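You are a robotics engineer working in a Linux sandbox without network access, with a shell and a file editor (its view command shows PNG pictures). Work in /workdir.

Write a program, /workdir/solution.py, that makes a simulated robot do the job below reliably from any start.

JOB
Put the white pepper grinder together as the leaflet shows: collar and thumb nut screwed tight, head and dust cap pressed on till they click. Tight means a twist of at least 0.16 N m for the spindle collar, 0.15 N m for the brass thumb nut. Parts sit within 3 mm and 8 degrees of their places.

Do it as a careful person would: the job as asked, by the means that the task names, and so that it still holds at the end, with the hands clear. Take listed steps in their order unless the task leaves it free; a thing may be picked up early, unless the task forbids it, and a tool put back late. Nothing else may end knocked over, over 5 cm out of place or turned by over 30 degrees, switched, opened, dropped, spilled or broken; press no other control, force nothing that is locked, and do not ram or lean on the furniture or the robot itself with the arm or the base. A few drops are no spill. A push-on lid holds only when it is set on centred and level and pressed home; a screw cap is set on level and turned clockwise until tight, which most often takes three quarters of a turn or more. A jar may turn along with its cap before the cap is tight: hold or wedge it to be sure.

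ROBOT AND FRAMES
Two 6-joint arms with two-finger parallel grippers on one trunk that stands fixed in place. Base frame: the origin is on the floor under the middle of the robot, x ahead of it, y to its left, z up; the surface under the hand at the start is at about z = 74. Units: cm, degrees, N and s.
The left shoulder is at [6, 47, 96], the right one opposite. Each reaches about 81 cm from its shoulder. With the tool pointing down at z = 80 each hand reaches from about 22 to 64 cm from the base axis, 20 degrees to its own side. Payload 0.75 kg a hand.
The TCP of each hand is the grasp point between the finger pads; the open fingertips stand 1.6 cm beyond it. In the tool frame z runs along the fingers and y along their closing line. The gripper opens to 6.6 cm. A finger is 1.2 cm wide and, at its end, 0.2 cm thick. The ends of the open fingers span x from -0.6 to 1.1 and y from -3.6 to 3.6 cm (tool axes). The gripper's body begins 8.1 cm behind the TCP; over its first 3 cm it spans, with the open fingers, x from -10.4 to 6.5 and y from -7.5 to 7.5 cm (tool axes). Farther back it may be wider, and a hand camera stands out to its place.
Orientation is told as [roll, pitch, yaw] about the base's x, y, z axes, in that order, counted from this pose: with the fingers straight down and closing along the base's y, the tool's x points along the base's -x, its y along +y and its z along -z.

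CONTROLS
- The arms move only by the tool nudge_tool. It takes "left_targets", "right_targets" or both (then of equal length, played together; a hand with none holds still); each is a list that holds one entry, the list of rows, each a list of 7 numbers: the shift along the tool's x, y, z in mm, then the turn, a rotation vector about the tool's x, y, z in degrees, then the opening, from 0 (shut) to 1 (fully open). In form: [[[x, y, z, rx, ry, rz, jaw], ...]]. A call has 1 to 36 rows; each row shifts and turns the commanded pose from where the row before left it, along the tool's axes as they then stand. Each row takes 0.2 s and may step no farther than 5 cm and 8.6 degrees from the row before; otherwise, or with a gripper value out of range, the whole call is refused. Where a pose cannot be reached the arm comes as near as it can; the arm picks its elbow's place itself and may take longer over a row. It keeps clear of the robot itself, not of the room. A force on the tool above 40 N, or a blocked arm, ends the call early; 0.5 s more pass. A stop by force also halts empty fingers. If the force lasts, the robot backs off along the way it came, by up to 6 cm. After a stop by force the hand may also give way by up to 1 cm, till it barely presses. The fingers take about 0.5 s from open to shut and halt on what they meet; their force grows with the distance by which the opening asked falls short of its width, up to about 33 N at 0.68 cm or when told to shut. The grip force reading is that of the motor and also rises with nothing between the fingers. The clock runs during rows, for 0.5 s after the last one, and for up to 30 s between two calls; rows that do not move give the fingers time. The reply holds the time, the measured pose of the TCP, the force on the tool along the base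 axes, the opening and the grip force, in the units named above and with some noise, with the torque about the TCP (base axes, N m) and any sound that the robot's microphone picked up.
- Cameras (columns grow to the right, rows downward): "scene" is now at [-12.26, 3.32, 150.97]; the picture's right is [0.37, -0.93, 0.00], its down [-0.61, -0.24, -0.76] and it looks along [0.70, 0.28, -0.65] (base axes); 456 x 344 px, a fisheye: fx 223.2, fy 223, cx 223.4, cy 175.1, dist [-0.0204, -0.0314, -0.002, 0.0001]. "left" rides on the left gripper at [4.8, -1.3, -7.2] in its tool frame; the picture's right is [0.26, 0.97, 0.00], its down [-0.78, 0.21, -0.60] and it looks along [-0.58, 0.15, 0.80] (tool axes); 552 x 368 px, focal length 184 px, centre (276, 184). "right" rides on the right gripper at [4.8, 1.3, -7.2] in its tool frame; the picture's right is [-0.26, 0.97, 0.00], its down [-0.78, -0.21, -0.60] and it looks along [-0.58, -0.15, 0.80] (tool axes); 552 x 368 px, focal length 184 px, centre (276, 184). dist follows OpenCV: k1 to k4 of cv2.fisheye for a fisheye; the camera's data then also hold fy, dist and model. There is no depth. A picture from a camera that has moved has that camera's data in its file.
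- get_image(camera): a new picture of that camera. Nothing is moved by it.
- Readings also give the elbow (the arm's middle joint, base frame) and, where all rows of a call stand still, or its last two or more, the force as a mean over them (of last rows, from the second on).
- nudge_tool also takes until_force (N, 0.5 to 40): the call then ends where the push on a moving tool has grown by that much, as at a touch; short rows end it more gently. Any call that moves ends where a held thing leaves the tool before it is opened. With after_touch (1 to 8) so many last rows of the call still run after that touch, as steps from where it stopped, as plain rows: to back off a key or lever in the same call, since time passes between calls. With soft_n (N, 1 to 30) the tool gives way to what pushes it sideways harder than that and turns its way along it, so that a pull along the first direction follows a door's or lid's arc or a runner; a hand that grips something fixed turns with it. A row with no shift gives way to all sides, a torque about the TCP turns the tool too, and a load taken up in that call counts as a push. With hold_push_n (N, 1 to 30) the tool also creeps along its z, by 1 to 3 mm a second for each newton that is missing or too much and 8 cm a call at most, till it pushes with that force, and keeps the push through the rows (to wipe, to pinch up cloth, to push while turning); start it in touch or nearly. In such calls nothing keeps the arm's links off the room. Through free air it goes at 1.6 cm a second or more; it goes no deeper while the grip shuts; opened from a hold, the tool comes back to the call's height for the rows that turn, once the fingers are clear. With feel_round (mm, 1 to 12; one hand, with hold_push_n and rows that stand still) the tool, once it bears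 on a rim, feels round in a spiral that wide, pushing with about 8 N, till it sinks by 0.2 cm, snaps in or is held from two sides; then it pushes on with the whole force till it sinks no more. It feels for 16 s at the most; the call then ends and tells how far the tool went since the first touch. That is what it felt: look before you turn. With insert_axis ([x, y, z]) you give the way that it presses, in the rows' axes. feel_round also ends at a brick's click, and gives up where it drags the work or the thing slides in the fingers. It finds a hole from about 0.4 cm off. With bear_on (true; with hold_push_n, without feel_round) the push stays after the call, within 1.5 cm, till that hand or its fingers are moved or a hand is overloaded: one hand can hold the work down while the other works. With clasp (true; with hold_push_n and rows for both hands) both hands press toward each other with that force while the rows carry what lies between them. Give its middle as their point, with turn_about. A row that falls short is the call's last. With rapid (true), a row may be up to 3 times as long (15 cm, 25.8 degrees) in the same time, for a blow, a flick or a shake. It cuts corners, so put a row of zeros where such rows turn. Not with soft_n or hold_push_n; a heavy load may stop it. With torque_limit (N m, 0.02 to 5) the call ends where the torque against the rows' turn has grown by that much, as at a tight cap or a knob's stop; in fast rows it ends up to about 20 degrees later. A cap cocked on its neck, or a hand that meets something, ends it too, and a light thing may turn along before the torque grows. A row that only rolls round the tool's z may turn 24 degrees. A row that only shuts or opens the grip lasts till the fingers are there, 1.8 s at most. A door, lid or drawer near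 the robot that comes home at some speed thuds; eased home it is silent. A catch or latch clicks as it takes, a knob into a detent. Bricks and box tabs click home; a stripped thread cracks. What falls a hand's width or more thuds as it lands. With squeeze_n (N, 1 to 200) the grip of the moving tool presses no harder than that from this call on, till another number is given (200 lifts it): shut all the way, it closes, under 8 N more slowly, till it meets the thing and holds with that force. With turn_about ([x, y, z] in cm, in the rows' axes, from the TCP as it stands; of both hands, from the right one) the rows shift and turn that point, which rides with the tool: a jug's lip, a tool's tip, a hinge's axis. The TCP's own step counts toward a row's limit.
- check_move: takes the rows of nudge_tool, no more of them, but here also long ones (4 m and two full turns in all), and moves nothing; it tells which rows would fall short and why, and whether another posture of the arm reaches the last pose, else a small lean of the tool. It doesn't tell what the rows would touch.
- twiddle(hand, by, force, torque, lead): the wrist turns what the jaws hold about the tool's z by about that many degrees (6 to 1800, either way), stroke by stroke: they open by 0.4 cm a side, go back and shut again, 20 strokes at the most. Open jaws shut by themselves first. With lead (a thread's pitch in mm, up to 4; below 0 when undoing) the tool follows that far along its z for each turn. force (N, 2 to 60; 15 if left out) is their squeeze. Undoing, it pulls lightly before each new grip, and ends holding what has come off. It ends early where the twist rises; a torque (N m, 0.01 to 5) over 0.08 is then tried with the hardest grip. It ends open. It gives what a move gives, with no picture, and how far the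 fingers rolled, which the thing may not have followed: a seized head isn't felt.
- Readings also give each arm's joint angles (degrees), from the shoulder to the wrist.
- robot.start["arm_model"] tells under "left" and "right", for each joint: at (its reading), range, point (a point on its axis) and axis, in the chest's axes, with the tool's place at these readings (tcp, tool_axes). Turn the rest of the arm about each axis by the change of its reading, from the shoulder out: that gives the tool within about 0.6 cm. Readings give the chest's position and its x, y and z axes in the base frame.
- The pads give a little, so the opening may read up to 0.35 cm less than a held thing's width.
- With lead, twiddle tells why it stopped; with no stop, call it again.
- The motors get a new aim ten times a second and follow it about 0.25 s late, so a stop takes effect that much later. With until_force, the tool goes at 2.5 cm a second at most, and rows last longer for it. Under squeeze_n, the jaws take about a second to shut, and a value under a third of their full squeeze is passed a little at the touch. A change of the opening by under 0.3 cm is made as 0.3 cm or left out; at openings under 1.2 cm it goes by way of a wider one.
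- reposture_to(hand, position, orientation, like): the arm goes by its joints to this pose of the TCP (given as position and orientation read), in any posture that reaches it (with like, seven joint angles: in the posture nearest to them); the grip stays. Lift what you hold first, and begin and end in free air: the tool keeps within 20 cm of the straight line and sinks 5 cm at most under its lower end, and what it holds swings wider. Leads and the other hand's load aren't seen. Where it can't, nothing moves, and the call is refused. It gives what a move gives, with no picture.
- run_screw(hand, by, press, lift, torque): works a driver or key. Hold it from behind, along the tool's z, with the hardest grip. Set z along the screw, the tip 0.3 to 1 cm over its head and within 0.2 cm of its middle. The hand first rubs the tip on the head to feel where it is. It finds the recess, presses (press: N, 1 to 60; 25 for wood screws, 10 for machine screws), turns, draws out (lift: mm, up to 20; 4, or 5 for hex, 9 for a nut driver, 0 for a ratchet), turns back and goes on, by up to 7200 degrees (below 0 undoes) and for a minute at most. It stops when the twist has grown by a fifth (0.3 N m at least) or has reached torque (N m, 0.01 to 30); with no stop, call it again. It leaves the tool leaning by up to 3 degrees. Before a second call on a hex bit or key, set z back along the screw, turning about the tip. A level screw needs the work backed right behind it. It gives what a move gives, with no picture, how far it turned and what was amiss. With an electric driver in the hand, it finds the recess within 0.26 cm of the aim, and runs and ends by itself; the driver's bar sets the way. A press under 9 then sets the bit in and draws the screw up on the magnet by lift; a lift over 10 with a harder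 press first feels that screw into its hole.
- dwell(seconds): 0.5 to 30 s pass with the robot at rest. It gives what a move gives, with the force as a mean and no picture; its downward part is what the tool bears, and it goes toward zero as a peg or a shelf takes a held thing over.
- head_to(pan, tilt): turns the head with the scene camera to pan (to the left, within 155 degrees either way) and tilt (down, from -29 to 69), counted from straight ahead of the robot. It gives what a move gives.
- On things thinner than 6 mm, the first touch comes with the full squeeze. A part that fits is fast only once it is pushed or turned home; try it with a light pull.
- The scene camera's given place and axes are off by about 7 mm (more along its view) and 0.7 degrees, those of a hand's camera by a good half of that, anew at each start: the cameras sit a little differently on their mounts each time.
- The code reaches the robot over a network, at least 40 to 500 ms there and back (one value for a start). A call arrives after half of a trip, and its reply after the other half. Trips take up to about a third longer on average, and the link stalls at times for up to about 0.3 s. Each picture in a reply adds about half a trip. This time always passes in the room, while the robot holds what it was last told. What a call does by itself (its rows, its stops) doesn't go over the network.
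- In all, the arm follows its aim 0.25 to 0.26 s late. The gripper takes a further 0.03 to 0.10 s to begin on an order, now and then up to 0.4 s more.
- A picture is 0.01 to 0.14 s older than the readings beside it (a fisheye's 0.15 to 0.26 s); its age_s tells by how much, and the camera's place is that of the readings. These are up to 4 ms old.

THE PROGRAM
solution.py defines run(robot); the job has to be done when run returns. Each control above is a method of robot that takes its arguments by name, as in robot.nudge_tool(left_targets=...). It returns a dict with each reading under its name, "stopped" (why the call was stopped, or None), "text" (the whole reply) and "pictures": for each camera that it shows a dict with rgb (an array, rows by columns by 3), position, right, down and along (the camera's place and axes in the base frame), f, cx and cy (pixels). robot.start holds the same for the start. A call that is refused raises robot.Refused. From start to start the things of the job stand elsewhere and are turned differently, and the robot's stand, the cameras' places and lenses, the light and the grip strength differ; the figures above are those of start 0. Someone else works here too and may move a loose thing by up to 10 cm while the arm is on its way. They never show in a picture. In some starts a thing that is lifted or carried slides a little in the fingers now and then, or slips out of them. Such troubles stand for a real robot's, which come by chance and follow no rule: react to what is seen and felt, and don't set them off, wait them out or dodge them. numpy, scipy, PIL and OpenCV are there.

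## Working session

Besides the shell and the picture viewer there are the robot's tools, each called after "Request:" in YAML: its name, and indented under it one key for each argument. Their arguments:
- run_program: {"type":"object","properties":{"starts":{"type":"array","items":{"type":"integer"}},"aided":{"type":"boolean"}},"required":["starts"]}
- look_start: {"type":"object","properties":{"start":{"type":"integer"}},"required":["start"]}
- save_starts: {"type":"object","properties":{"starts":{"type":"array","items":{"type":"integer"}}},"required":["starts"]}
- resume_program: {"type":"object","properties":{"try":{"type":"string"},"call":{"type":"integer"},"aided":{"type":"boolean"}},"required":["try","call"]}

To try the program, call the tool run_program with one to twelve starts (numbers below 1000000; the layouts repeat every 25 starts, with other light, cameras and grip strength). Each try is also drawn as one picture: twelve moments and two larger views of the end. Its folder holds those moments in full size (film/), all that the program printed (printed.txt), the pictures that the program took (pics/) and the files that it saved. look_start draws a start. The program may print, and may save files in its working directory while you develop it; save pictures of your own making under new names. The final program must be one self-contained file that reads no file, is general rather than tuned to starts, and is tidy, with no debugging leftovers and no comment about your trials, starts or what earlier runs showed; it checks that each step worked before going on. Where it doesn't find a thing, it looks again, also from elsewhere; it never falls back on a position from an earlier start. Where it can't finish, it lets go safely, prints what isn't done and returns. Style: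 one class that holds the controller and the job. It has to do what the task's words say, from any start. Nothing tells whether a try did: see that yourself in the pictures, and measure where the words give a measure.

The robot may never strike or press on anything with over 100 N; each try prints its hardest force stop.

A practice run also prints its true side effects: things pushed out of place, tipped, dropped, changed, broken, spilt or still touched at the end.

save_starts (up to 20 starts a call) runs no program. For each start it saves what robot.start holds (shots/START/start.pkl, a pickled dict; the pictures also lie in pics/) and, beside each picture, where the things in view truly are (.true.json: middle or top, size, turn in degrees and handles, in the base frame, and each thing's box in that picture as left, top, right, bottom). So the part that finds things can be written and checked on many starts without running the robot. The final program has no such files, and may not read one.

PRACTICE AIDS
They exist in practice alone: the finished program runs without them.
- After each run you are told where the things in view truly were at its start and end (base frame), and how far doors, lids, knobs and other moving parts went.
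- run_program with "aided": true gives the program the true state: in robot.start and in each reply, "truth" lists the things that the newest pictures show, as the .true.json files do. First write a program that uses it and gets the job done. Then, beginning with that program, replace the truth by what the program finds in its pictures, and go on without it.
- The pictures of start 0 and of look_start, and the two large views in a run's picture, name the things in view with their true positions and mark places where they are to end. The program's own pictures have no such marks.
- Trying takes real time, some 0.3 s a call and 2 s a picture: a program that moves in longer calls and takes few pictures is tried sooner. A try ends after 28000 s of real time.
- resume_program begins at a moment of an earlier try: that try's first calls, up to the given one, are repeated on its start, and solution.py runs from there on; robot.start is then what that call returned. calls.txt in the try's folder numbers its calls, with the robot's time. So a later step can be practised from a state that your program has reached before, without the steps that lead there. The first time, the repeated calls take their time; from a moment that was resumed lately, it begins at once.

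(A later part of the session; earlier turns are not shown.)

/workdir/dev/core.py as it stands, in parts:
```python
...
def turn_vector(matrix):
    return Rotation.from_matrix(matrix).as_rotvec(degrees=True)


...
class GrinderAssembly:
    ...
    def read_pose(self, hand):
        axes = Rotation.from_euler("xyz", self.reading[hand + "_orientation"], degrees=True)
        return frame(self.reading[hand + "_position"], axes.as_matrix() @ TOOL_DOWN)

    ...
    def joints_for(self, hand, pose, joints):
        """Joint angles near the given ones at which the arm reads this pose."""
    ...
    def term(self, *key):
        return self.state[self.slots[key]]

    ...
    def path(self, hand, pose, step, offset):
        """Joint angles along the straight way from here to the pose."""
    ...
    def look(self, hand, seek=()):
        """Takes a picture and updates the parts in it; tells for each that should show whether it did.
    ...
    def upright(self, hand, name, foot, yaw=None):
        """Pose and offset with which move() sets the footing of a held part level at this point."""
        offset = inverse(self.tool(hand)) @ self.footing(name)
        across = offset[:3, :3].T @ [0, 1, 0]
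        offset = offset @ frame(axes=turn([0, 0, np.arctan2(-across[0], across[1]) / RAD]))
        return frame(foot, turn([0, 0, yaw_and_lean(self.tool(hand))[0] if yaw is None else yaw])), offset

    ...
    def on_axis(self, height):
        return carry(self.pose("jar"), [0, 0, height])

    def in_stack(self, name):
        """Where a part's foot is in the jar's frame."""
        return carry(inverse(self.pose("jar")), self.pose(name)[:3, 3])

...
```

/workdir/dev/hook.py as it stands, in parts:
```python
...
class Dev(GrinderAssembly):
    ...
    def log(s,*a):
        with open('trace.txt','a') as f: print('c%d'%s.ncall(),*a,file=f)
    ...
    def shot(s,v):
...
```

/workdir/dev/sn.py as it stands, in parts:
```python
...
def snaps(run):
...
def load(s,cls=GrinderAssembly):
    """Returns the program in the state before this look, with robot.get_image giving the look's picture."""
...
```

```bash
cd /workdir; awk '/FIT nut/,0' runs/035_start200/trace.txt | cut -c1-230 | grep -v "^c[0-9]* grip" | head -120
```

```text
c440 === FIT nut
c441 look left v132 head 0.70/1/0.56 collar 0.64/1/0.39 jar 0.46/1/0.00
c443 look right v133 nut 0.73/1/0.74 cap 0.82/1/0.87
c445 look right v134 nut 0.73/1/0.70 cap 0.81/1/0.86
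c447 look right v135 nut 0.76/0/0.72 cap 0.78/1/0.86
c449 look right v136 nut 0.61/1/0.49 cap 0.68/1/0.78
c450 take right nut True 2.27 32.4 [ 60.2  -30.93  74.4 ] (array([ 60.3, -30.7,  74.4]), 0)
c455 DROP nut B [ 50.55 -20.18  76.82]
c456 TROUBLE in fit ('nut',)
c464 === FIT nut
c466 spot nut 0.47 [ 50.59 -20.1   74.4 ] (array([ 50.6, -19.9,  74.4]), 0)
c466 look right v137 cap 0.83/0/0.80 nut 0.72/0/0.00
c469 look left v138 head 0.69/1/0.49 collar 0.57/1/0.35 jar 0.53/1/0.00
c477 inspect right nut True views 3 tilt 0 yaw 171 [ 50.49 -20.13  75.  ] clar [0.42 0.59 0.42] merits [14.3  1.9  2.2  2.8  2.7  3.2  2.5  2.2  2.   2.1  2.5  2.3  2.3  8.3] TRUE (array([ 50.6, -19.9,  74.4]), 0, 128.0, 75.9)
c479 look right v140 nut 0.72/0/0.67 cap 0.73/0/0.74
c481 look right v141 nut 0.71/0/0.67 cap 0.80/0/0.74
c483 look right v142 nut 0.65/0/0.66 cap 0.87/0/0.81
c485 look right v143 nut 0.62/1/0.61 cap 0.77/1/0.67
c487 look right v144 nut 0.51/1/0.45 cap 0.75/1/0.65
c488 take right nut True 2.48 32.9 [ 50.52 -20.18  74.41] (array([ 50.7, -20.1,  74.4]), 0)
c495 look left v145 head 0.62/2/0.47 collar 0.59/1/0.40 jar 0.51/2/0.00
c497 look right v146 !nut 0.29/4/0.47 cone 0.81/0/0.73 head 0.61/7/0.78 collar 0.61/0/0.52 jar 0.17/0/0.00
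c498 EVENT nudge_tool ['right_targets'] ['heard: thud'] [-0.5, 0.2, 4.2] [-7.3, -13.6, -1.7]
c498 TROUBLE in fit ('nut',)
c506 === FIT nut
c509 look right v147 !nut 0.27/10/-0.03 head 0.56/1/0.39 collar 0.61/0/0.31 jar 0.30/1/0.00
c511 look left v148 !nut 0.26/6/0.20 cone 0.65/1/0.73 head 0.67/6/0.83 collar 0.69/2/0.74 !jar 0.02/0/0.00
c512 look right v149 head 0.52/1/0.37 nut 0.46/7/0.30 collar 0.63/0/0.34 jar 0.25/0/0.00
c514 look left v150 !nut 0.32/2/0.34 head 0.68/3/0.81 collar 0.69/1/0.73 !jar 0.05/0/0.00
c515 look right v151 nut 0.53/1/0.36 head 0.53/2/0.40 collar 0.64/0/0.35 jar 0.21/1/0.00
c517 look left v152 !nut 0.29/8/0.72 head 0.70/4/0.85 collar 0.71/1/0.80 !jar 0.02/0/0.00
c518 look right v153 head 0.50/0/0.37 !nut 0.33/0/0.19 collar 0.58/0/0.30 jar 0.28/1/0.00
c520 look left v154 !nut 0.41/1/0.74 head 0.68/3/0.83 collar 0.70/1/0.77 !jar 0.04/0/0.00
c521 look right v155 head 0.52/0/0.40 nut 0.58/0/0.37 collar 0.60/0/0.33 jar 0.30/1/0.00
c521 sits nut None (13.98, 14.58) [5.   5.   0.01] tilt 0 (array([  6.7, -11.1,   0.4]), 0, 'jar', array([33.3,  0.8, 74. ]), 0)
c521 TROUBLE in fit ('nut',)
c529 === FIT nut
c531 spot nut 0.00 False (array([ 40. , -10.3,  74.4]), 0)
c531 look left v156 head 0.67/0/0.69 collar 0.75/1/0.80 jar 0.52/2/0.00
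c533 spot nut 0.00 False (array([ 40. , -10.3,  74.4]), 0)
c533 look left v157 
c536 spot nut 0.00 False (array([ 40. , -10.3,  74.4]), 0)
c536 look right v158 !cap 0.00/0/0.01
c539 spot nut 0.40 [ 39.91 -10.31  74.4 ] (array([ 40. , -10.3,  74.4]), 0)
c539 look left v159 nut 0.66/0/0.00
c543 look left v160 head 0.70/0/0.52 collar 0.61/0/0.40 jar 0.52/2/0.00
c551 inspect right nut True views 3 tilt 0 yaw -172 [ 39.89 -10.45  75.  ] clar [0.4  0.62 0.45] merits [14.7  3.   2.5  2.   2.8  3.2  3.4  2.2  2.   1.5  2.2  2.   3.8  8.7] TRUE (array([ 40. , -10.3,  74.4]), 0, 30.0, 75.9)
c553 look right v162 head 0.47/0/0.40 nut 0.78/1/0.71 collar 0.57/0/0.58 !cap 0.04/1/0.06 jar 0.26/1/0.00
c555 look right v163 cone 0.64/0/0.38 head 0.53/2/0.58 collar 0.51/1/0.49 nut 0.60/0/0.65 !cap 0.02/1/0.05 jar 0.22/1/0.00
c557 look right v164 nut 0.69/0/0.68 collar 0.28/0/0.31 !cap 0.09/0/0.07 jar 0.18/0/0.00
c559 look right v165 nut 0.72/0/0.65 !cap 0.05/0/0.01 jar 0.21/0/0.00
c561 look right v166 nut 0.53/2/0.41 !cap 0.13/6/0.11 jar 0.40/0/0.00
c562 take right nut True 2.48 33.2 [ 39.88 -10.4   74.41] (array([ 40.1, -10.3,  74.4]), 1)
c569 look left v167 head 0.61/3/0.48 collar 0.59/0/0.42 jar 0.53/3/0.00
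c570 TROUBLE in fit ('nut',)
c577 === FIT nut
c579 spot nut 0.36 [ 54.61 -11.94  75.89] (array([ 54.7, -11.8,  74.4]), 180)
c579 look right v168 head 0.57/0/0.61 collar 0.61/0/0.58 jar 0.25/1/0.00 nut 0.67/0/0.00
c582 look left v169 head 0.69/1/0.51 collar 0.67/0/0.40 jar 0.48/2/0.00
c590 inspect right nut True views 3 tilt 180 yaw 36 [ 54.57 -11.97  75.29] clar [0.47 0.55 0.34] merits [ 7.8  2.8  2.6  2.9  3.5  2.9  2.3  2.3  2.8  2.8  2.3  2.7  2.8 12.9] TRUE (array([ 54.7, -11.8,  74.4]), 180, 33.0, 75.9)
c593 look right v171 nut 0.57/0/0.66 !cap 0.00/0/0.00
c595 look right v172 nut 0.50/1/0.58 !cap 0.04/0/0.06
c597 look right v173 nut 0.59/1/0.62 !cap 0.09/1/0.05
c601 look right v174 nut 0.57/1/0.57 !cap 0.11/2/0.07
c602 take right nut True 2.32 32.9 [ 54.47 -11.96  75.9 ] (array([ 54.6, -11.7,  74.4]), 180)
c615 look right v175 
c622 inspect right nut True views 3 tilt 91 yaw -137 [ 31.72 -23.6   75.21] clar [0.22 0.23 0.32] merits [3.8 2.1 5.  4.4 1.3 2.9 2.4 1.7 7.3 7.1 1.1 2.6 2.5 3.1] TRUE (array([ 31.8, -23.6,  73.5]), 90, 131.0, 76.7)
c624 look right v177 nut 0.61/0/0.48 jar 0.55/1/0.00
c626 look right v178 nut 0.61/0/0.58
c628 look right v179 nut 0.65/1/0.65
c631 look right v180 nut 0.59/0/0.61
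c632 take right nut True 2.16 33.0 [ 32.12 -23.26  75.2 ] (array([ 31.7, -23.5,  73.5]), 90)
c644 look right v181 
c651 inspect right nut True views 3 tilt 0 yaw 16 [ 31.82 -24.17  74.6 ] clar [0.5  0.67 0.44] merits [16.1  4.1  2.8  3.8  4.1  3.9  3.1  3.2  2.7  2.7  3.8  3.7  3.   8.2] TRUE (array([ 32. , -24.1,  74. ]), 0, -161.0, 75.5)
c653 look right v183 nut 0.64/0/0.72
c655 look right v184 nut 0.70/0/0.68
c657 look right v185 nut 0.70/0/0.66
c659 look right v186 nut 0.57/1/0.53
c660 take right nut True 2.19 32.9 [ 31.79 -24.16  74.01] (array([ 31.9, -24. ,  74. ]), 0)
c665 look left v187 head 0.65/3/0.48 collar 0.63/0/0.40 jar 0.51/2/0.00
c667 look right v188 nut 0.64/1/0.61 cone 0.84/0/0.77 head 0.60/6/0.80 collar 0.52/0/0.52 jar 0.14/1/0.00
c669 look left v189 head 0.73/1/0.55 collar 0.63/0/0.43 nut 0.50/4/0.43 jar 0.51/1/0.00
c670 look right v190 nut 0.70/0/0.63 cone 0.82/3/0.82 head 0.61/5/0.76 collar 0.52/2/0.55 jar 0.32/1/0.00
c671 look left v191 head 0.71/1/0.55 collar 0.66/0/0.41 nut 0.54/0/0.49 jar 0.49/1/0.00
c673 look right v192 nut 0.66/0/0.55 cone 0.66/0/0.60 head 0.61/5/0.74 collar 0.61/1/0.66 jar 0.25/1/0.00
c674 look left v193 head 0.72/1/0.53 nut 0.54/1/0.47 collar 0.63/0/0.49 jar 0.48/2/0.00
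c679 look right v194 nut 0.66/0/0.57 cone 0.63/0/0.45 head 0.60/4/0.73 collar 0.61/0/0.68 jar 0.29/0/0.00
c680 look left v195 head 0.70/1/0.51 !nut 0.32/0/0.43 collar 0.66/0/0.46 jar 0.54/2/0.00
c685 look right v196 nut 0.66/0/0.56 cone 0.68/0/0.59 head 0.60/4/0.73 collar 0.57/1/0.67 jar 0.31/1/0.00
c686 look left v197 head 0.74/1/0.56 collar 0.64/1/0.46 nut 0.51/0/0.48 jar 0.51/1/0.00
c691 look right v198 nut 0.65/0/0.54 cone 0.64/0/0.63 head 0.63/3/0.74 collar 0.58/1/0.66 jar 0.29/1/0.00
c692 look left v199 head 0.73/1/0.56 nut 0.52/1/0.45 collar 0.65/1/0.46 jar 0.51/1/0.00
c692 aligned nut [-0.03  0.33 15.61] (array([ 0. ,  0.2, 15.6]), 1, 'jar', array([33.3,  0.8, 74. ]), 0)
c693 lower nut to 14.42 [ 0.18  0.24 14.92] [1.4, 3.4, 9.4]
c695 EVENT nudge_tool ['right_targets'] ['heard: thud'] [-0.5, 0.4, 1.7] [0.3, -0.5, -2.0]
c696 EVENT nudge_tool ['right_targets'] ['heard: thud'] [-0.1, 0.5, 2.3] [-0.8, 0.3, -8.5]
c697 look right v200 !nut 0.32/3/0.37 cone 0.85/0/0.89 head 0.60/3/0.79 collar 0.53/2/0.70 jar 0.21/1/0.00
c698 look left v201 head 0.72/1/0.52 collar 0.67/0/0.43 !nut 0.25/5/0.17 jar 0.53/1/0.00
c700 look right v202 !nut 0.51/11/0.78 head 0.66/5/0.85 collar 0.50/2/0.75 jar 0.19/0/0.00
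c701 look left v203 head 0.68/1/0.51 collar 0.67/0/0.42 !nut 0.23/2/0.18 jar 0.54/1/0.00
c703 look right v204 !nut 0.31/3/0.44 head 0.59/1/0.78 collar 0.61/1/0.73 !jar 0.12/0/0.00
c704 look left v205 head 0.67/0/0.51 collar 0.69/0/0.45 !nut 0.26/1/0.16 jar 0.57/1/0.00
c706 look right v206 !nut 0.40/2/0.66 head 0.65/2/0.80 collar 0.54/1/0.74 jar 0.27/1/0.00
c707 look left v207 head 0.68/0/0.51 collar 0.67/0/0.45 !nut 0.28/7/0.21 jar 0.54/1/0.00
c707 sits nut None (13.98, 14.58) [ 5. -5. -0.] tilt 0 (array([-23.9,   4.3, -60.5]), 90, 'jar', array([33.3,  0.8, 74. ]), 0)
c707 TROUBLE in fit ('nut',)
```

View /workdir/runs/035_start200/film.png

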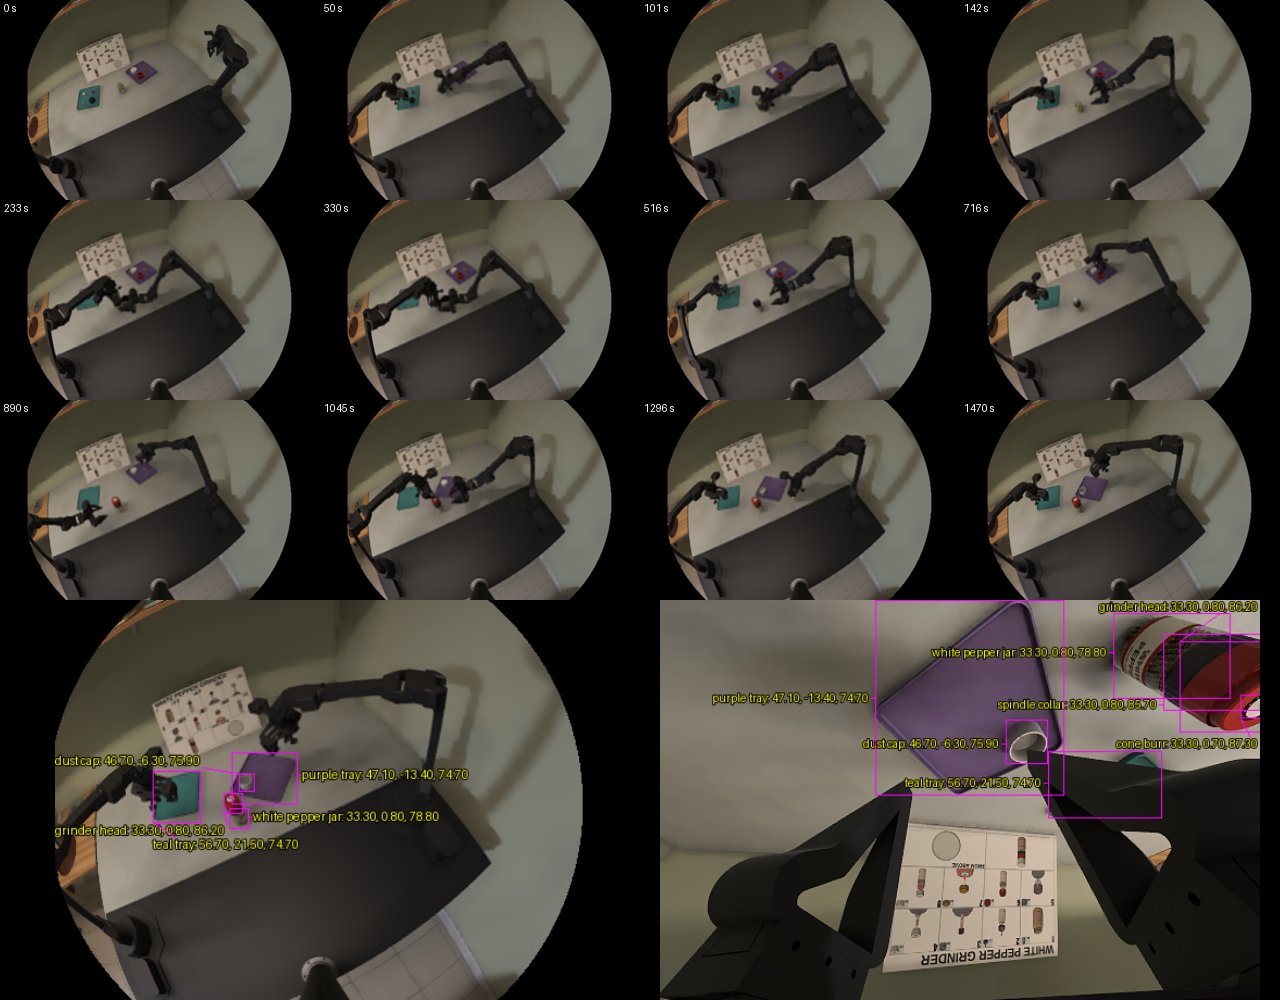

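```bash
cd /workdir && cat dev/jl.py; cd dev; python jl.py 035_start200 right 668 694; cd ..; grep -h "aligned" runs/03[045]_start*/trace.txt | sed 's/\[ */[/' | awk '{gsub(/[\[\]]/,""); d=sqrt($4*$4+$5*$5); n++; if(d>0.1){k++; print $1,$3,$4,$5,$6}} END{print n,k}'
```

```text
import pickle,sys,numpy as np
np.set_printoptions(precision=1,suppress=True,linewidth=200)
L=pickle.load(open('/workdir/runs/%s/log.pkl'%sys.argv[1],'rb')); h=sys.argv[2]; base=int(sys.argv[5]) if len(sys.argv)>5 else 0
for i in range(int(sys.argv[3]),int(sys.argv[4])+1):
    n,k,o=L[i-base]
    if h+'_targets' in k: print(i,len(k[h+'_targets'][0]),np.array(o[h+'_position']),np.array(o[h+'_orientation']),'q',np.array(o[h+'_joint angles'])[[0,1,3,4,5,6]],'F',np.array(o[h+'_force']),'T',o[h+'_torque'][2],'w',o[h+'_grip_width'],o['stopped'] or '')
668 16 [33.5  0.8 93. ] [ -1.  -21.4  61.7] q [60.2 27.3 79.  -0.5 52.5 -1.1] F [ -7.4 -12.8  -2.3] T -0.04 w 2.19 
672 5 [33.4  0.8 91.7] [ -0.5 -20.2  61.6] q [60.2 28.7 78.9  0.  52.3 -1.3] F [-0.3 -0.3  4.3] T -0.02 w 2.19 
675 3 [33.3  0.7 91.5] [ -0.5 -19.6  61.6] q [60.2 28.8 79.   0.  52.7 -1.4] F [ 1.9  4.6 -3. ] T -0.01 w 2.19 
676 3 [33.4  0.9 91.6] [ -0.5 -19.6  61.6] q [60.2 29.3 77.9  0.  53.2 -1.4] F [ -6.5 -12.9  -1.2] T -0.01 w 2.19 
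677 3 [33.4  0.9 91.4] [ -0.5 -19.7  61.6] q [60.2 29.3 78.3  0.  52.7 -1.4] F [ 8.5 14.9 -1.2] T 0.06 w 2.19 
678 3 [33.4  0.8 91.4] [ -0.5 -19.5  61.6] q [60.2 29.2 78.3  0.  53.  -1.4] F [ 5.1  9.7 -4.7] T 0.01 w 2.19 
681 3 [33.4  0.8 91.5] [ -0.4 -19.7  61.6] q [60.2 29.1 78.4  0.  52.8 -1.4] F [ 6.4 12.3 -1.2] T 0.06 w 2.19 
682 3 [33.4  0.9 91.5] [ -0.4 -19.8  61.6] q [60.2 29.  78.4  0.  52.8 -1.3] F [ 7.4 12.5 -2.7] T 0.01 w 2.19 
683 3 [33.3  0.8 91.6] [ -0.4 -19.8  61.5] q [60.3 28.8 78.7  0.  52.8 -1.2] F [10.1 16.3 -2.2] T 0.03 w 2.19 
684 3 [33.4  0.8 91.7] [ -0.8 -19.7  61.8] q [60.3 28.8 78.5 -0.4 53.  -1.2] F [ -7.4 -11.3  -2.1] T -0.01 w 2.19 
687 3 [33.3  0.9 91.8] [ -0.3 -19.9  61.6] q [60.3 28.8 78.4  0.2 53.  -1.4] F [ 4.7  9.7 -2. ] T 0.04 w 2.19 
688 3 [33.4  0.9 91.8] [ -0.3 -20.   61.6] q [60.2 28.8 78.4  0.2 52.8 -1.5] F [-0.6  0.8  3.4] T 0.02 w 2.19 
689 3 [33.4  0.9 91.8] [ -0.3 -20.   61.6] q [60.2 28.8 78.4  0.2 52.8 -1.5] F [-0.2  1.4  3.7] T 0.0 w 2.19 
690 3 [33.4  0.9 91.7] [ -0.3 -20.   61.5] q [60.2 28.8 78.5  0.2 52.7 -1.4] F [1.2 0.7 4.3] T 0.01 w 2.19 
693 7 [33.5  1.1 91.1] [ -0.3 -20.6  61.6] q [60.2 29.4 78.9  0.2 51.2 -1.5] F [1.4 3.4 9.4] T -0.04 w 2.19 
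694 4 [33.5  1.1 91.1] [ -0.3 -20.6  61.6] q [60.2 29.4 78.9  0.2 51.2 -1.5] F [-0.2  0.6 -1.9] T 0.02 w 2.19 
c216 spring 0.07 -0.14 15.62
c253 cone 0.23 -0.18 15.75
c87 collar 0.02 -0.27 10.18
c234 spring -0.04 -0.21 15.56
c279 cone -0.06 -0.26 15.53
c327 ring 0.01 -0.22 15.51
c566 cap -0.09 -0.09 15.87
c89 collar 0.16 0.14 10.13
c227 spring 0.19 0.36 15.28
c284 cone 0.16 0.18 15.38
c331 ring 0.33 0.13 15.55
c396 head 0.05 0.32 15.62
c421 head 0.03 0.24 11.48
c692 nut -0.03 0.33 15.61
c285 cone -0.15 0.17 15.15
280 15
```

```bash
cd /workdir && python - <<'E'
import glob,re,collections
import numpy as np
D=collections.defaultdict(list)
for f in sorted(glob.glob('runs/03[045]_start*/trace.txt')):
    L=open(f).read().splitlines()
    for i,l in enumerate(L):
        m=re.match(r'c\d+ lower (\w+) to ([\d.]+) \[([^\]]*)\]',l)
        if m: D[m[1]].append((float(m[2]),float(m[3].split()[2])))
for n,v in D.items():
    v=np.array(v); print(n)
    for t in sorted(set(np.round(v[:,0]*2)/2)):
        s=v[np.round(v[:,0]*2)/2==t]; print('  to %.2f'%s[:,0].mean(),len(s),np.sort(s[:,1]).round(2).tolist())
E
```

```text
collar
  to 8.96 34 [8.96, 8.96, 8.98, 9.01, 9.01, 9.05, 9.05, 9.05, 9.05, 9.06, 9.07, 9.07, 9.07, 9.08, 9.1, 9.1, 9.11, 9.12, 9.12, 9.12, 9.12, 9.13, 9.13, 9.13, 9.14, 9.15, 9.15, 9.16, 9.17, 9.2, 9.22, 9.22, 9.22, 9.23]
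spring
  to 11.18 33 [11.35, 11.36, 11.37, 11.38, 11.38, 11.39, 11.41, 11.41, 11.42, 11.42, 11.42, 11.44, 11.44, 11.44, 11.44, 11.44, 11.45, 11.45, 11.47, 11.48, 11.48, 11.48, 11.49, 11.49, 11.5, 11.51, 11.54, 11.55, 11.56, 11.58, 11.59, 11.59, 11.62]
  to 14.12 40 [13.92, 14.02, 14.04, 14.07, 14.08, 14.08, 14.09, 14.09, 14.1, 14.1, 14.11, 14.12, 14.12, 14.12, 14.13, 14.14, 14.15, 14.15, 14.18, 14.19, 14.2, 14.2, 14.21, 14.21, 14.23, 14.23, 14.24, 14.24, 14.26, 14.3, 14.31, 14.33, 14.37, 14.78, 14.79, 14.8, 14.81, 14.83, 14.84, 15.01]
cone
  to 12.22 11 [12.47, 12.49, 12.5, 12.51, 12.52, 12.54, 12.55, 12.55, 12.56, 12.58, 12.65]
  to 12.29 21 [12.43, 12.5, 12.51, 12.51, 12.54, 12.54, 12.55, 12.55, 12.55, 12.56, 12.56, 12.56, 12.57, 12.57, 12.58, 12.58, 12.59, 12.6, 12.6, 12.64, 12.64]
  to 14.14 32 [14.0, 14.04, 14.06, 14.07, 14.09, 14.11, 14.11, 14.12, 14.12, 14.14, 14.14, 14.14, 14.15, 14.16, 14.17, 14.17, 14.18, 14.18, 14.19, 14.21, 14.23, 14.23, 14.23, 14.23, 14.23, 14.24, 14.24, 14.28, 14.3, 14.32, 14.36, 14.36]
ring
  to 10.97 30 [11.22, 11.23, 11.23, 11.23, 11.24, 11.24, 11.25, 11.25, 11.25, 11.25, 11.26, 11.27, 11.27, 11.27, 11.27, 11.27, 11.28, 11.29, 11.29, 11.29, 11.29, 11.3, 11.31, 11.32, 11.33, 11.34, 11.35, 11.36, 11.37, 11.42]
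  to 14.14 30 [13.77, 13.77, 14.04, 14.04, 14.05, 14.07, 14.08, 14.1, 14.12, 14.13, 14.13, 14.14, 14.15, 14.16, 14.16, 14.17, 14.18, 14.18, 14.2, 14.2, 14.21, 14.22, 14.24, 14.26, 14.26, 14.26, 14.27, 14.28, 14.39, 14.5]
head
  to 10.65 31 [10.89, 10.89, 10.9, 10.94, 10.96, 10.97, 10.98, 10.98, 10.98, 10.99, 11.0, 11.0, 11.0, 11.0, 11.01, 11.01, 11.01, 11.02, 11.02, 11.03, 11.04, 11.05, 11.05, 11.05, 11.05, 11.06, 11.06, 11.07, 11.08, 11.11, 11.13]
  to 14.15 31 [14.05, 14.1, 14.11, 14.12, 14.12, 14.13, 14.13, 14.13, 14.15, 14.15, 14.15, 14.16, 14.16, 14.17, 14.17, 14.17, 14.19, 14.19, 14.19, 14.2, 14.21, 14.24, 14.26, 14.27, 14.27, 14.27, 14.27, 14.32, 14.33, 14.34, 14.41]
nut
  to 14.43 28 [14.56, 14.57, 14.57, 14.59, 14.6, 14.61, 14.61, 14.62, 14.63, 14.63, 14.63, 14.64, 14.64, 14.65, 14.65, 14.66, 14.66, 14.67, 14.67, 14.67, 14.68, 14.68, 14.68, 14.68, 14.68, 14.69, 14.71, 14.92]
cap
  to 12.95 30 [13.01, 13.01, 13.05, 13.06, 13.07, 13.08, 13.08, 13.09, 13.09, 13.1, 13.1, 13.1, 13.1, 13.1, 13.11, 13.11, 13.13, 13.13, 13.13, 13.14, 13.14, 13.15, 13.15, 13.16, 13.19, 13.19, 13.2, 13.21, 13.27, 13.86]
  to 14.71 29 [14.23, 14.24, 14.29, 14.44, 14.44, 14.47, 14.48, 14.48, 14.5, 14.52, 14.52, 14.53, 14.54, 14.56, 14.58, 14.58, 14.63, 14.64, 14.64, 14.65, 14.65, 14.66, 14.68, 14.7, 14.79, 14.81, 14.86, 14.87, 14.88]
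```

```bash
cd /workdir/dev && cat off.py | head -40; cat > /tmp/a.py <<'E'
from sn import *
import sys
run,h,a,b=sys.argv[1],sys.argv[2],int(sys.argv[3]),int(sys.argv[4]); n=sys.argv[5]
L=pickle.load(open('/workdir/runs/%s/log.pkl'%run,'rb'))
for s in snaps(run):
    if a<=s['call']<=b:
        g=load(s); st=g.in_stack(n); 
        aim=g.joints_for(h,g.aim[h],g.joints[h]); 
        pose,off=g.upright(h,n,g.on_axis(15.45)); goal=g.path(h,pose,5,off)[-1]
        g.look(s['hand'])
        print(s['call'],s['hand'],'stack',st,'->',g.in_stack(n),'goal-q',goal-g.joints[h],'q-aim',g.joints[h]-aim,'play',g.play[h][0],g.play[h][1][1:3])
for i in range(a,b):
    n,k,o=L[i]
    if h+'_targets' in k: print(i,np.array(k[h+'_targets'][0])[:,:6].sum(0),o['text'][:100].split('\n')[0])
E
PYTHONPATH=$PYTHONPATH:/workdir/dev python /tmp/a.py 035_start200 right 668 693 nut
```

```text
import sys,pickle,time,os; sys.path.insert(0,'/workdir/dev'); os.system('python /workdir/dev/build.py')
from core import *
np.set_printoptions(precision=2, suppress=True, linewidth=200)
NAMES={'spindle collar':'collar','ring burr':'ring','cone burr':'cone','coil spring':'spring','grinder head':'head','brass thumb nut':'nut','dust cap':'cap','white pepper jar':'jar'}
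class Fake:
    def get_image(s,camera): return s.next
def replay(run):
    L=pickle.load(open(run+'/log.pkl','rb')); f=Fake(); f.start=L[0][2]; g=GrinderAssembly(f); T={}
    for n,k,o in L:
        for t in o.get('truth') or []:
            if t['name'] in NAMES: T.setdefault(NAMES[t['name']],np.r_[t['centre'][:2],t['foot_top_z'][0]])
    def gen():
        for n,k,o in L[1:]:
            if n=='get_image':
                f.next=o
                if k['camera']!='scene': yield g.picture(k['camera'])
            elif 'left_position' in o:
                g.reading=o
                for h in HANDS: g.joints[h]=g.read_joints(h,g.read_pose(h))
    return g,T,gen()
def draw(g,v,sc=2,names=None):
    im=cv2.resize(np.clip(v['rgb'],0,255).astype('u1')[...,::-1],None,fx=sc,fy=sc,interpolation=cv2.INTER_CUBIC)
    for n in names or g.parent:
        X,_=g.edges(v,n,g.pose(n))
        if len(X):
            for u in (project(v,carry(g.relation(v['hand'],n)[0],X))[0]+.5)*sc: im[int(u[1]),int(u[0])]=(0,255,255)
    return im[::-1,::-1].copy()
def save(ims,cols,f='/tmp/m.png'):
    ims=list(ims)
    while len(ims)%cols: ims.append(ims[0]*0)
    cv2.imwrite(f,np.vstack([np.hstack(ims[i:i+cols]) for i in range(0,len(ims),cols)]))
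def scatter(sets,title='',w=400,h=300):
    im=np.full((h,w,3),255,'u1'); A=np.vstack(sets); lo,hi=A.min(0),A.max(0)+1e-6
    for s,c in zip(sets,[(255,0,0),(0,160,0),(0,0,255),(0,0,0),(200,0,200)]*5):
        for p in (s-lo)/(hi-lo): cv2.circle(im,(int(10+p[0]*(w-20)),int(h-10-p[1]*(h-40))),2,c,-1)
    cv2.putText(im,'%s x %.2f..%.2f y %.2f..%.2f'%(title,lo[0],hi[0],lo[1],hi[1]),(5,15),0,.45,(0,0,0),1); cv2.rectangle(im,(0,0),(w-1,h-1),(0,0,0)); return im
669 left stack [ 0.11 -0.02 16.75] -> [ 0.17  0.01 16.88] goal-q [ 0.05  0.56  1.73  0.18 -2.54 -0.  ] q-aim [-0.21  0.83  0.28  0.08 -0.03  0.06] play [ 0.01  1.7   0.08 -0.02  0.08  0.03] [1.01 0.39]
670 right stack [ 0.17  0.01 16.88] -> [ 0.19  0.27 16.89] goal-q [-0.12  0.33  2.44  0.37 -2.59 -0.18] q-aim [-0.04  1.32 -0.75  0.05  0.58  0.19] play [ 0.01  1.7   0.08 -0.02  0.08  0.03] [1.01 0.39]
671 left stack [ 0.19  0.27 16.89] -> [ 0.17  0.25 16.9 ] goal-q [-0.13  1.08  0.7   0.53 -0.38 -0.3 ] q-aim [-0.04  1.32 -0.75  0.05  0.58  0.19] play [ 0.01  1.7   0.08 -0.02  0.08  0.03] [1.01 0.39]
673 right stack [-0.01 -0.02 15.49] -> [-0.    0.26 15.53] goal-q [-0.14 -0.26  0.56 -0.02 -0.09 -0.07] q-aim [ 0.31  0.95 -0.86 -0.14  0.47  0.26] play [-0.01  1.59  0.27  0.03 -0.12 -0.02] [1.02 0.38]
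674 left stack [-0.    0.26 15.53] -> [-0.    0.27 15.52] goal-q [-0.15 -0.24  0.5   0.06 -0.02 -0.18] q-aim [ 0.31  0.95 -0.86 -0.13  0.47  0.26] play [-0.01  1.59  0.27  0.03 -0.12 -0.02] [1.02 0.38]
679 right stack [ 0.02 -0.05 15.2 ] -> [ 0.01  0.22 15.28] goal-q [-0.14 -0.72  0.95  0.07 -0.61 -0.14] q-aim [ 0.3   3.57 -1.07 -0.29  0.27  0.49] play [-0.02  1.97  0.19 -0.08 -0.03  0.1 ] [1.02 0.34]
680 left stack [ 0.01  0.22 15.28] -> [ 0.01  0.22 15.28] goal-q [-0.12 -0.7   0.93  0.06 -0.58 -0.15] q-aim [ 0.3   3.57 -1.07 -0.29  0.27  0.49] play [-0.02  1.97  0.19 -0.08 -0.03  0.1 ] [1.02 0.34]
685 right stack [ 0.03 -0.12 15.51] -> [ 0.04  0.16 15.59] goal-q [-0.2  -0.3   0.81  0.5  -0.63 -0.39] q-aim [ 0.27  1.3  -0.29 -0.27  0.28  0.5 ] play [-0.08  1.97  0.23 -0.09 -0.02  0.05] [1.03 0.34]
686 left stack [ 0.04  0.16 15.59] -> [ 0.03  0.16 15.6 ] goal-q [-0.22 -0.32  0.87  0.57 -0.71 -0.42] q-aim [ 0.27  1.3  -0.29 -0.27  0.28  0.5 ] play [-0.08  1.97  0.23 -0.09 -0.02  0.05] [1.03 0.34]
691 right stack [-0.01  0.05 15.53] -> [-0.03  0.32 15.62] goal-q [-0.19 -0.35  0.92 -0.03 -0.44 -0.1 ] q-aim [-0.02  1.12 -1.06  0.13  0.75  0.11] play [-0.05  1.77  0.2   0.03  0.05  0.1 ] [1.04 0.35]
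692 left stack [-0.03  0.32 15.62] -> [-0.03  0.33 15.61] goal-q [-0.19 -0.32  0.85  0.02 -0.37 -0.22] q-aim [-0.02  1.12 -1.06  0.13  0.75  0.11] play [-0.05  1.77  0.2   0.03  0.05  0.1 ] [1.04 0.35]
668 [-33.33 133.32  24.9   -5.06  -0.9  -13.92] time: 1399.8
672 [ 7.97 -1.06 16.18 -0.45  1.8   0.42] time: 1405.8
675 [ -6.06  -0.05 -17.85  -0.05  -1.24  -0.05] time: 1409.9
676 [ 2.28  0.12 14.38 -0.05  1.2  -0.01] time: 1411.1
677 [ -4.79  -0.   -15.37   0.03  -1.97  -0.02] time: 1412.3
678 [ 1.71  0.13 -1.26 -0.04  0.47 -0.02] time: 1413.6
681 [-2.33  0.22 -1.11  0.02 -0.66  0.01] time: 1417.8
682 [-0.2   2.65 -0.56  0.13 -0.05 -0.11] time: 1419.0
683 [ 1.63  0.18 -0.43  0.03  0.48 -0.01] time: 1420.3
684 [ 4.2  -3.25 15.62  0.11  1.48 -0.12] time: 1421.5
687 [ -5.52   0.81 -14.83  -0.39  -2.     0.22] time: 1425.6
688 [ 8.7  -0.95 18.46  0.18  2.08 -0.17] time: 1426.9
689 [ 0.16 -0.13  0.52  0.04  0.03  0.36] time: 1428.1
690 [ 0.28  3.18  0.51 -0.08  0.07 -0.32] time: 1429.3
```

```bash
cd /workdir/dev && cat > /tmp/b.py <<'E'
from sn import *
import sys
for run in sys.argv[1:]:
    L=pickle.load(open('/workdir/runs/%s/log.pkl'%run,'rb')); out={'left':[],'right':[]}
    for s in snaps(run):
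        g=load(s); h=s['hand']; shot=s['shot']
        P=g.read_pose(h)@g.lens[h]; ax=np.transpose([shot['right'],shot['down'],shot['along']])
        out[h].append(np.r_[s['call'],shot['position']-P[:3,3],turn_vector(ax@P[:3,:3].T),np.linalg.norm(g.read_pose(h)[:3,3]-g.aim[h][:3,3])])
    for h in out:
        A=np.array(out[h]); print(run,h,'bias',g.camera_bias[h],'median',np.median(A[:,1:7],0),'mad',np.median(np.abs(A-np.median(A,0)),0)[1:7])
    if len(sys.argv)==2: print(np.array(out['right'])[::4])
print([k for n,k_,o in L if n=='get_image' for k in o][:12], [o['text'] for n,k_,o in L if n=='get_image'][0])
E
PYTHONPATH=$PYTHONPATH:/workdir/dev python /tmp/b.py 035_start200;  PYTHONPATH=$PYTHONPATH:/workdir/dev python /tmp/b.py 034_start175 034_start186 034_start180 034_start181 034_start177
```

```text
035_start200 left bias [-0.1  -0.02  0.06] median [-0.09 -0.03  0.03 -0.04  0.   -0.01] mad [0.01 0.01 0.01 0.02 0.02 0.03]
035_start200 right bias [ 0.08 -0.12 -0.28] median [ 0.09  0.14 -0.18 -0.06 -0.    0.03] mad [0.06 0.08 0.05 0.02 0.02 0.02]
[[ 12.     0.18  -0.01  -0.22  -0.06   0.02   0.08   0.64]
 [ 23.     0.17   0.17  -0.04  -0.06   0.     0.01   3.4 ]
 [ 45.     0.16   0.16  -0.07  -0.05  -0.04   0.01   0.94]
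 [ 63.     0.12   0.21  -0.08  -0.02  -0.04   0.02   2.13]
 [ 86.     0.01   0.22   0.04  -0.07  -0.03  -0.     0.55]
 [100.     0.03   0.24   0.17  -0.05  -0.02   0.02   0.57]
 [206.     0.01   0.28   0.04  -0.09   0.03   0.01   0.2 ]
 [238.     0.03   0.28   0.04  -0.1   -0.01   0.01   0.47]
 [264.     0.03   0.26   0.02  -0.06  -0.02   0.02   0.78]
 [283.     0.06   0.26   0.02  -0.09   0.02   0.11   0.82]
 [310.     0.07   0.26   0.04  -0.07  -0.04   0.01   0.86]
 [331.     0.19   0.    -0.17  -0.04   0.02  -0.02   0.95]
 [342.     0.17  -0.01  -0.17  -0.11   0.     0.05   0.85]
 [351.     0.05  -0.28  -0.28  -0.06   0.02   0.06   0.72]
 [359.     0.14   0.07  -0.2   -0.11  -0.02   0.05   0.36]
 [375.     0.1    0.21  -0.16  -0.03  -0.01   0.07   0.88]
 [395.     0.07   0.19  -0.21  -0.04  -0.06   0.04   0.81]
 [420.     0.12   0.16  -0.21  -0.03   0.02   0.07   0.69]
 [443.     0.18  -0.13  -0.21  -0.05  -0.04   0.08   0.88]
 [466.     0.17   0.02  -0.22  -0.07   0.04   0.09   0.26]
 [479.     0.19   0.03  -0.21  -0.04  -0.01   0.08   2.85]
 [487.     0.15  -0.06  -0.2   -0.07   0.05   0.04   0.28]
 [515.    -0.01   0.26   0.02  -0.05  -0.02   0.04   0.33]
 [547.     0.08  -0.22  -0.24  -0.09   0.06   0.06   0.62]
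 [555.     0.14   0.11  -0.21  -0.03   0.01   0.04   2.02]
 [579.     0.13   0.08  -0.21  -0.07   0.01   0.05   1.6 ]
 [593.     0.21   0.09  -0.03  -0.1    0.03   0.03   2.99]
 [615.    -0.1   -0.11  -0.36  -0.03   0.06   0.02   1.  ]
 [624.     0.17   0.1   -0.13  -0.04  -0.     0.02   1.21]
 [644.    -0.06  -0.12  -0.34  -0.02   0.01   0.01   1.06]
 [653.     0.16   0.09  -0.19  -0.06   0.04   0.05   1.65]
 [667.     0.12   0.09  -0.18  -0.02   0.02   0.05   3.05]
 [685.     0.09   0.16  -0.2   -0.04  -0.03  -0.02   1.23]
 [703.     0.17   0.04  -0.2   -0.02   0.02   0.01   0.8 ]]
['stopped', 'text', 'taken', 'truth', 'pictures', 'stopped', 'text', 'taken', 'truth', 'pictures', 'stopped', 'text'] taken
034_start175 left bias [ 0.16  0.14 -0.21] median [ 0.15 -0.11 -0.12 -0.01 -0.02 -0.05] mad [0.06 0.09 0.04 0.02 0.02 0.02]
034_start175 right bias [-0.07  0.13  0.03] median [-0.05  0.13  0.02 -0.02 -0.02 -0.03] mad [0.01 0.01 0.01 0.02 0.01 0.02]
034_start186 left bias [-0.33 -0.06 -0.13] median [-0.21 -0.02 -0.21  0.06  0.01 -0.08] mad [0.05 0.05 0.03 0.03 0.02 0.02]
034_start186 right bias [-0.14 -0.06  0.01] median [-0.14 -0.04 -0.    0.05  0.01 -0.02] mad [0.02 0.01 0.01 0.02 0.02 0.03]
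034_start180 left bias [ 0.1  -0.01  0.04] median [ 0.12 -0.03  0.05  0.02 -0.01  0.  ] mad [0.01 0.01 0.01 0.02 0.02 0.03]
034_start180 right bias [0.17 0.02 0.  ] median [ 0.17  0.01  0.01  0.01 -0.01  0.04] mad [0.01 0.01 0.01 0.02 0.02 0.02]
034_start181 left bias [-0.01  0.09  0.05] median [-0.02  0.09  0.05 -0.06 -0.07  0.02] mad [0.01 0.01 0.01 0.02 0.02 0.02]
034_start181 right bias [-0.06  0.14 -0.03] median [-0.06  0.13  0.01 -0.07 -0.07  0.03] mad [0.01 0.01 0.01 0.02 0.03 0.03]
034_start177 left bias [ 0.02 -0.07  0.01] median [ 0.04 -0.07  0.04 -0.04  0.   -0.07] mad [0.01 0.01 0.01 0.03 0.02 0.03]
034_start177 right bias [ 0.04 -0.05  0.02] median [ 0.07 -0.07 -0.   -0.03  0.01 -0.02] mad [0.01 0.02 0.01 0.03 0.01 0.03]
['stopped', 'text', 'taken', 'truth', 'pictures', 'stopped', 'text', 'taken', 'truth', 'pictures', 'stopped', 'text'] taken
```

```bash
cd /workdir/dev && cat > /tmp/b.py <<'E'
from sn import *
import sys
for run in sys.argv[1:]:
    out={'left':[],'right':[]}
    for s in snaps(run):
        g=load(s); h=s['hand']; shot=s['shot']
        P=g.read_pose(h)@g.lens[h]; ax=np.transpose([shot['right'],shot['down'],shot['along']])
        out[h].append((s['call'],s['by'],shot['position']-P[:3,3],P[:3,:3],turn_vector(ax@P[:3,:3].T)))
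    for h,o in out.items():
        A=np.vstack([np.c_[np.eye(3),R] for _,_,_,R,_ in o]); b=np.hstack([d for _,_,d,_,_ in o]); x=np.linalg.lstsq(A,b,rcond=None)[0]
        r=np.linalg.norm((A@x-b).reshape(-1,3),axis=1); a=np.array([t[4] for t in o]); a=np.linalg.norm(a-np.median(a,0),axis=1); i=r.argmax()
        print(run[4:],h[0],'world',x[:3],'lens',x[3:],'res p50/p95/max',np.percentile(r,[50,95,100]),o[i][:2],'ang',np.percentile(a,[50,100]),'mount',g.term(h,'mount')[:3])
E
PYTHONPATH=$PYTHONPATH:/workdir/dev python /tmp/b.py 035_start200 $(cd ../runs; ls -d 034_*)
```

```text
start200 l world [-0.09 -0.03  0.03] lens [-0.    0.01 -0.  ] res p50/p95/max [0.03 0.05 0.05] (265, 'see_held') ang [0.05 0.12] mount [0.16 0.6  0.14]
start200 r world [-0.11 -0.07  0.  ] lens [-0.    0.    0.36] res p50/p95/max [0.02 0.05 0.06] (389, 'see_held') ang [0.05 0.15] mount [ 0.81 -0.22 -0.86]
start175 l world [-0.02  0.1   0.05] lens [-0.01 -0.01  0.33] res p50/p95/max [0.02 0.04 0.08] (597, 'see_held') ang [0.04 0.13] mount [ 0.5   0.05 -0.94]
start175 r world [-0.06  0.12  0.02] lens [-0.   -0.01  0.02] res p50/p95/max [0.02 0.04 0.06] (348, 'take') ang [0.05 0.1 ] mount [0.28 0.16 0.25]
start176 l world [ 0.01 -0.08  0.03] lens [-0.  0. -0.] res p50/p95/max [0.03 0.04 0.08] (203, 'see_held') ang [0.05 0.11] mount [ 0.59  0.17 -0.64]
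start176 r world [ 0.04 -0.11  0.01] lens [-0.   -0.    0.01] res p50/p95/max [0.02 0.05 0.05] (299, 'sits') ang [0.05 0.19] mount [ 0.13  0.05 -0.69]
start177 l world [ 0.03 -0.07  0.05] lens [-0.   -0.01  0.01] res p50/p95/max [0.03 0.06 0.09] (270, 'sits') ang [0.05 0.26] mount [0.12 0.49 0.4 ]
start177 r world [ 0.07 -0.08  0.02] lens [ 0.   -0.02  0.01] res p50/p95/max [0.03 0.06 0.07] (613, 'push_home') ang [0.05 0.16] mount [ 0.39 -0.15  0.11]
start178 l world [0.04 0.07 0.03] lens [-0.    0.02 -0.01] res p50/p95/max [0.03 0.06 0.09] (521, 'sits') ang [0.05 0.13] mount [ 0.07 -0.22 -0.16]
start178 r world [0.02 0.13 0.01] lens [-0.    0.    0.01] res p50/p95/max [0.02 0.04 0.07] (192, 'see_held') ang [0.06 0.11] mount [-0.09  0.16  0.73]
start179 l world [ 0.1  -0.04  0.05] lens [ 0.   -0.    0.01] res p50/p95/max [0.02 0.05 0.08] (582, 'see_held') ang [0.05 0.11] mount [-0.46 -0.1   0.23]
start179 r world [ 0.16 -0.02  0.02] lens [-0.   -0.01  0.01] res p50/p95/max [0.02 0.04 0.07] (328, 'see_held') ang [0.05 0.15] mount [ 0.28 -0.28 -0.44]
start180 l world [ 0.12 -0.03  0.06] lens [ 0.   -0.01  0.01] res p50/p95/max [0.02 0.05 0.07] (514, 'sits') ang [0.05 0.11] mount [ 0.4   0.07 -0.6 ]
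start180 r world [0.17 0.01 0.  ] lens [ 0.    0.01 -0.  ] res p50/p95/max [0.02 0.05 0.06] (177, 'sees_stack') ang [0.05 0.11] mount [ 0.23  0.13 -0.5 ]
start181 l world [-0.02  0.1   0.06] lens [-0.01 -0.01  0.01] res p50/p95/max [0.03 0.05 0.11] (504, 'sits') ang [0.06 0.11] mount [-0.05  0.15  0.07]
start181 r world [-0.06  0.13  0.02] lens [ 0.   -0.01  0.01] res p50/p95/max [0.02 0.05 0.07] (155, 'sits') ang [0.06 0.16] mount [-0.09 -0.21 -0.06]
start182 l world [0.1  0.05 0.06] lens [0.   0.   0.01] res p50/p95/max [0.03 0.05 0.12] (527, 'sits') ang [0.05 0.15] mount [-1.14  0.44  0.96]
start182 r world [0.13 0.12 0.02] lens [ 0.   -0.02  0.  ] res p50/p95/max [0.02 0.06 0.1 ] (326, 'take') ang [0.05 0.25] mount [-0.66  0.03  0.01]
start183 l world [ 0.1  -0.06  0.05] lens [-0.01  0.    0.  ] res p50/p95/max [0.02 0.04 0.07] (496, 'sits') ang [0.05 0.1 ] mount [-0.3   0.37  0.52]
start183 r world [ 0.16 -0.05  0.01] lens [-0. -0.  0.] res p50/p95/max [0.02 0.05 0.06] (354, 'see_held') ang [0.05 0.1 ] mount [-0.11 -0.28 -0.08]
start184 l world [-0.06 -0.1   0.04] lens [-0.    0.01 -0.  ] res p50/p95/max [0.03 0.06 0.09] (535, 'see_held') ang [0.05 0.14] mount [0.51 0.08 0.46]
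start184 r world [-0.05 -0.14  0.01] lens [-0.   -0.01  0.01] res p50/p95/max [0.03 0.06 0.08] (350, 'take') ang [0.06 0.15] mount [ 0.15 -0.08 -0.19]
start185 l world [0.08 0.02 0.03] lens [-0.    0.01 -0.  ] res p50/p95/max [0.02 0.05 0.07] (497, 'sits') ang [0.05 0.11] mount [-0.17 -0.52 -0.04]
start185 r world [ 0.1   0.06 -0.  ] lens [0. 0. 0.] res p50/p95/max [0.02 0.04 0.06] (364, 'see_held') ang [0.05 0.1 ] mount [ 0.13 -0.1  -0.38]
start186 l world [-0.09 -0.    0.05] lens [-0.  -0.3  0. ] res p50/p95/max [0.02 0.05 0.09] (576, 'sits') ang [0.05 0.14] mount [-0.91  0.34  0.48]
start186 r world [-0.14 -0.04  0.01] lens [-0. -0.  0.] res p50/p95/max [0.03 0.05 0.07] (448, 'see_held') ang [0.05 0.16] mount [-0.13  0.03  0.32]
```

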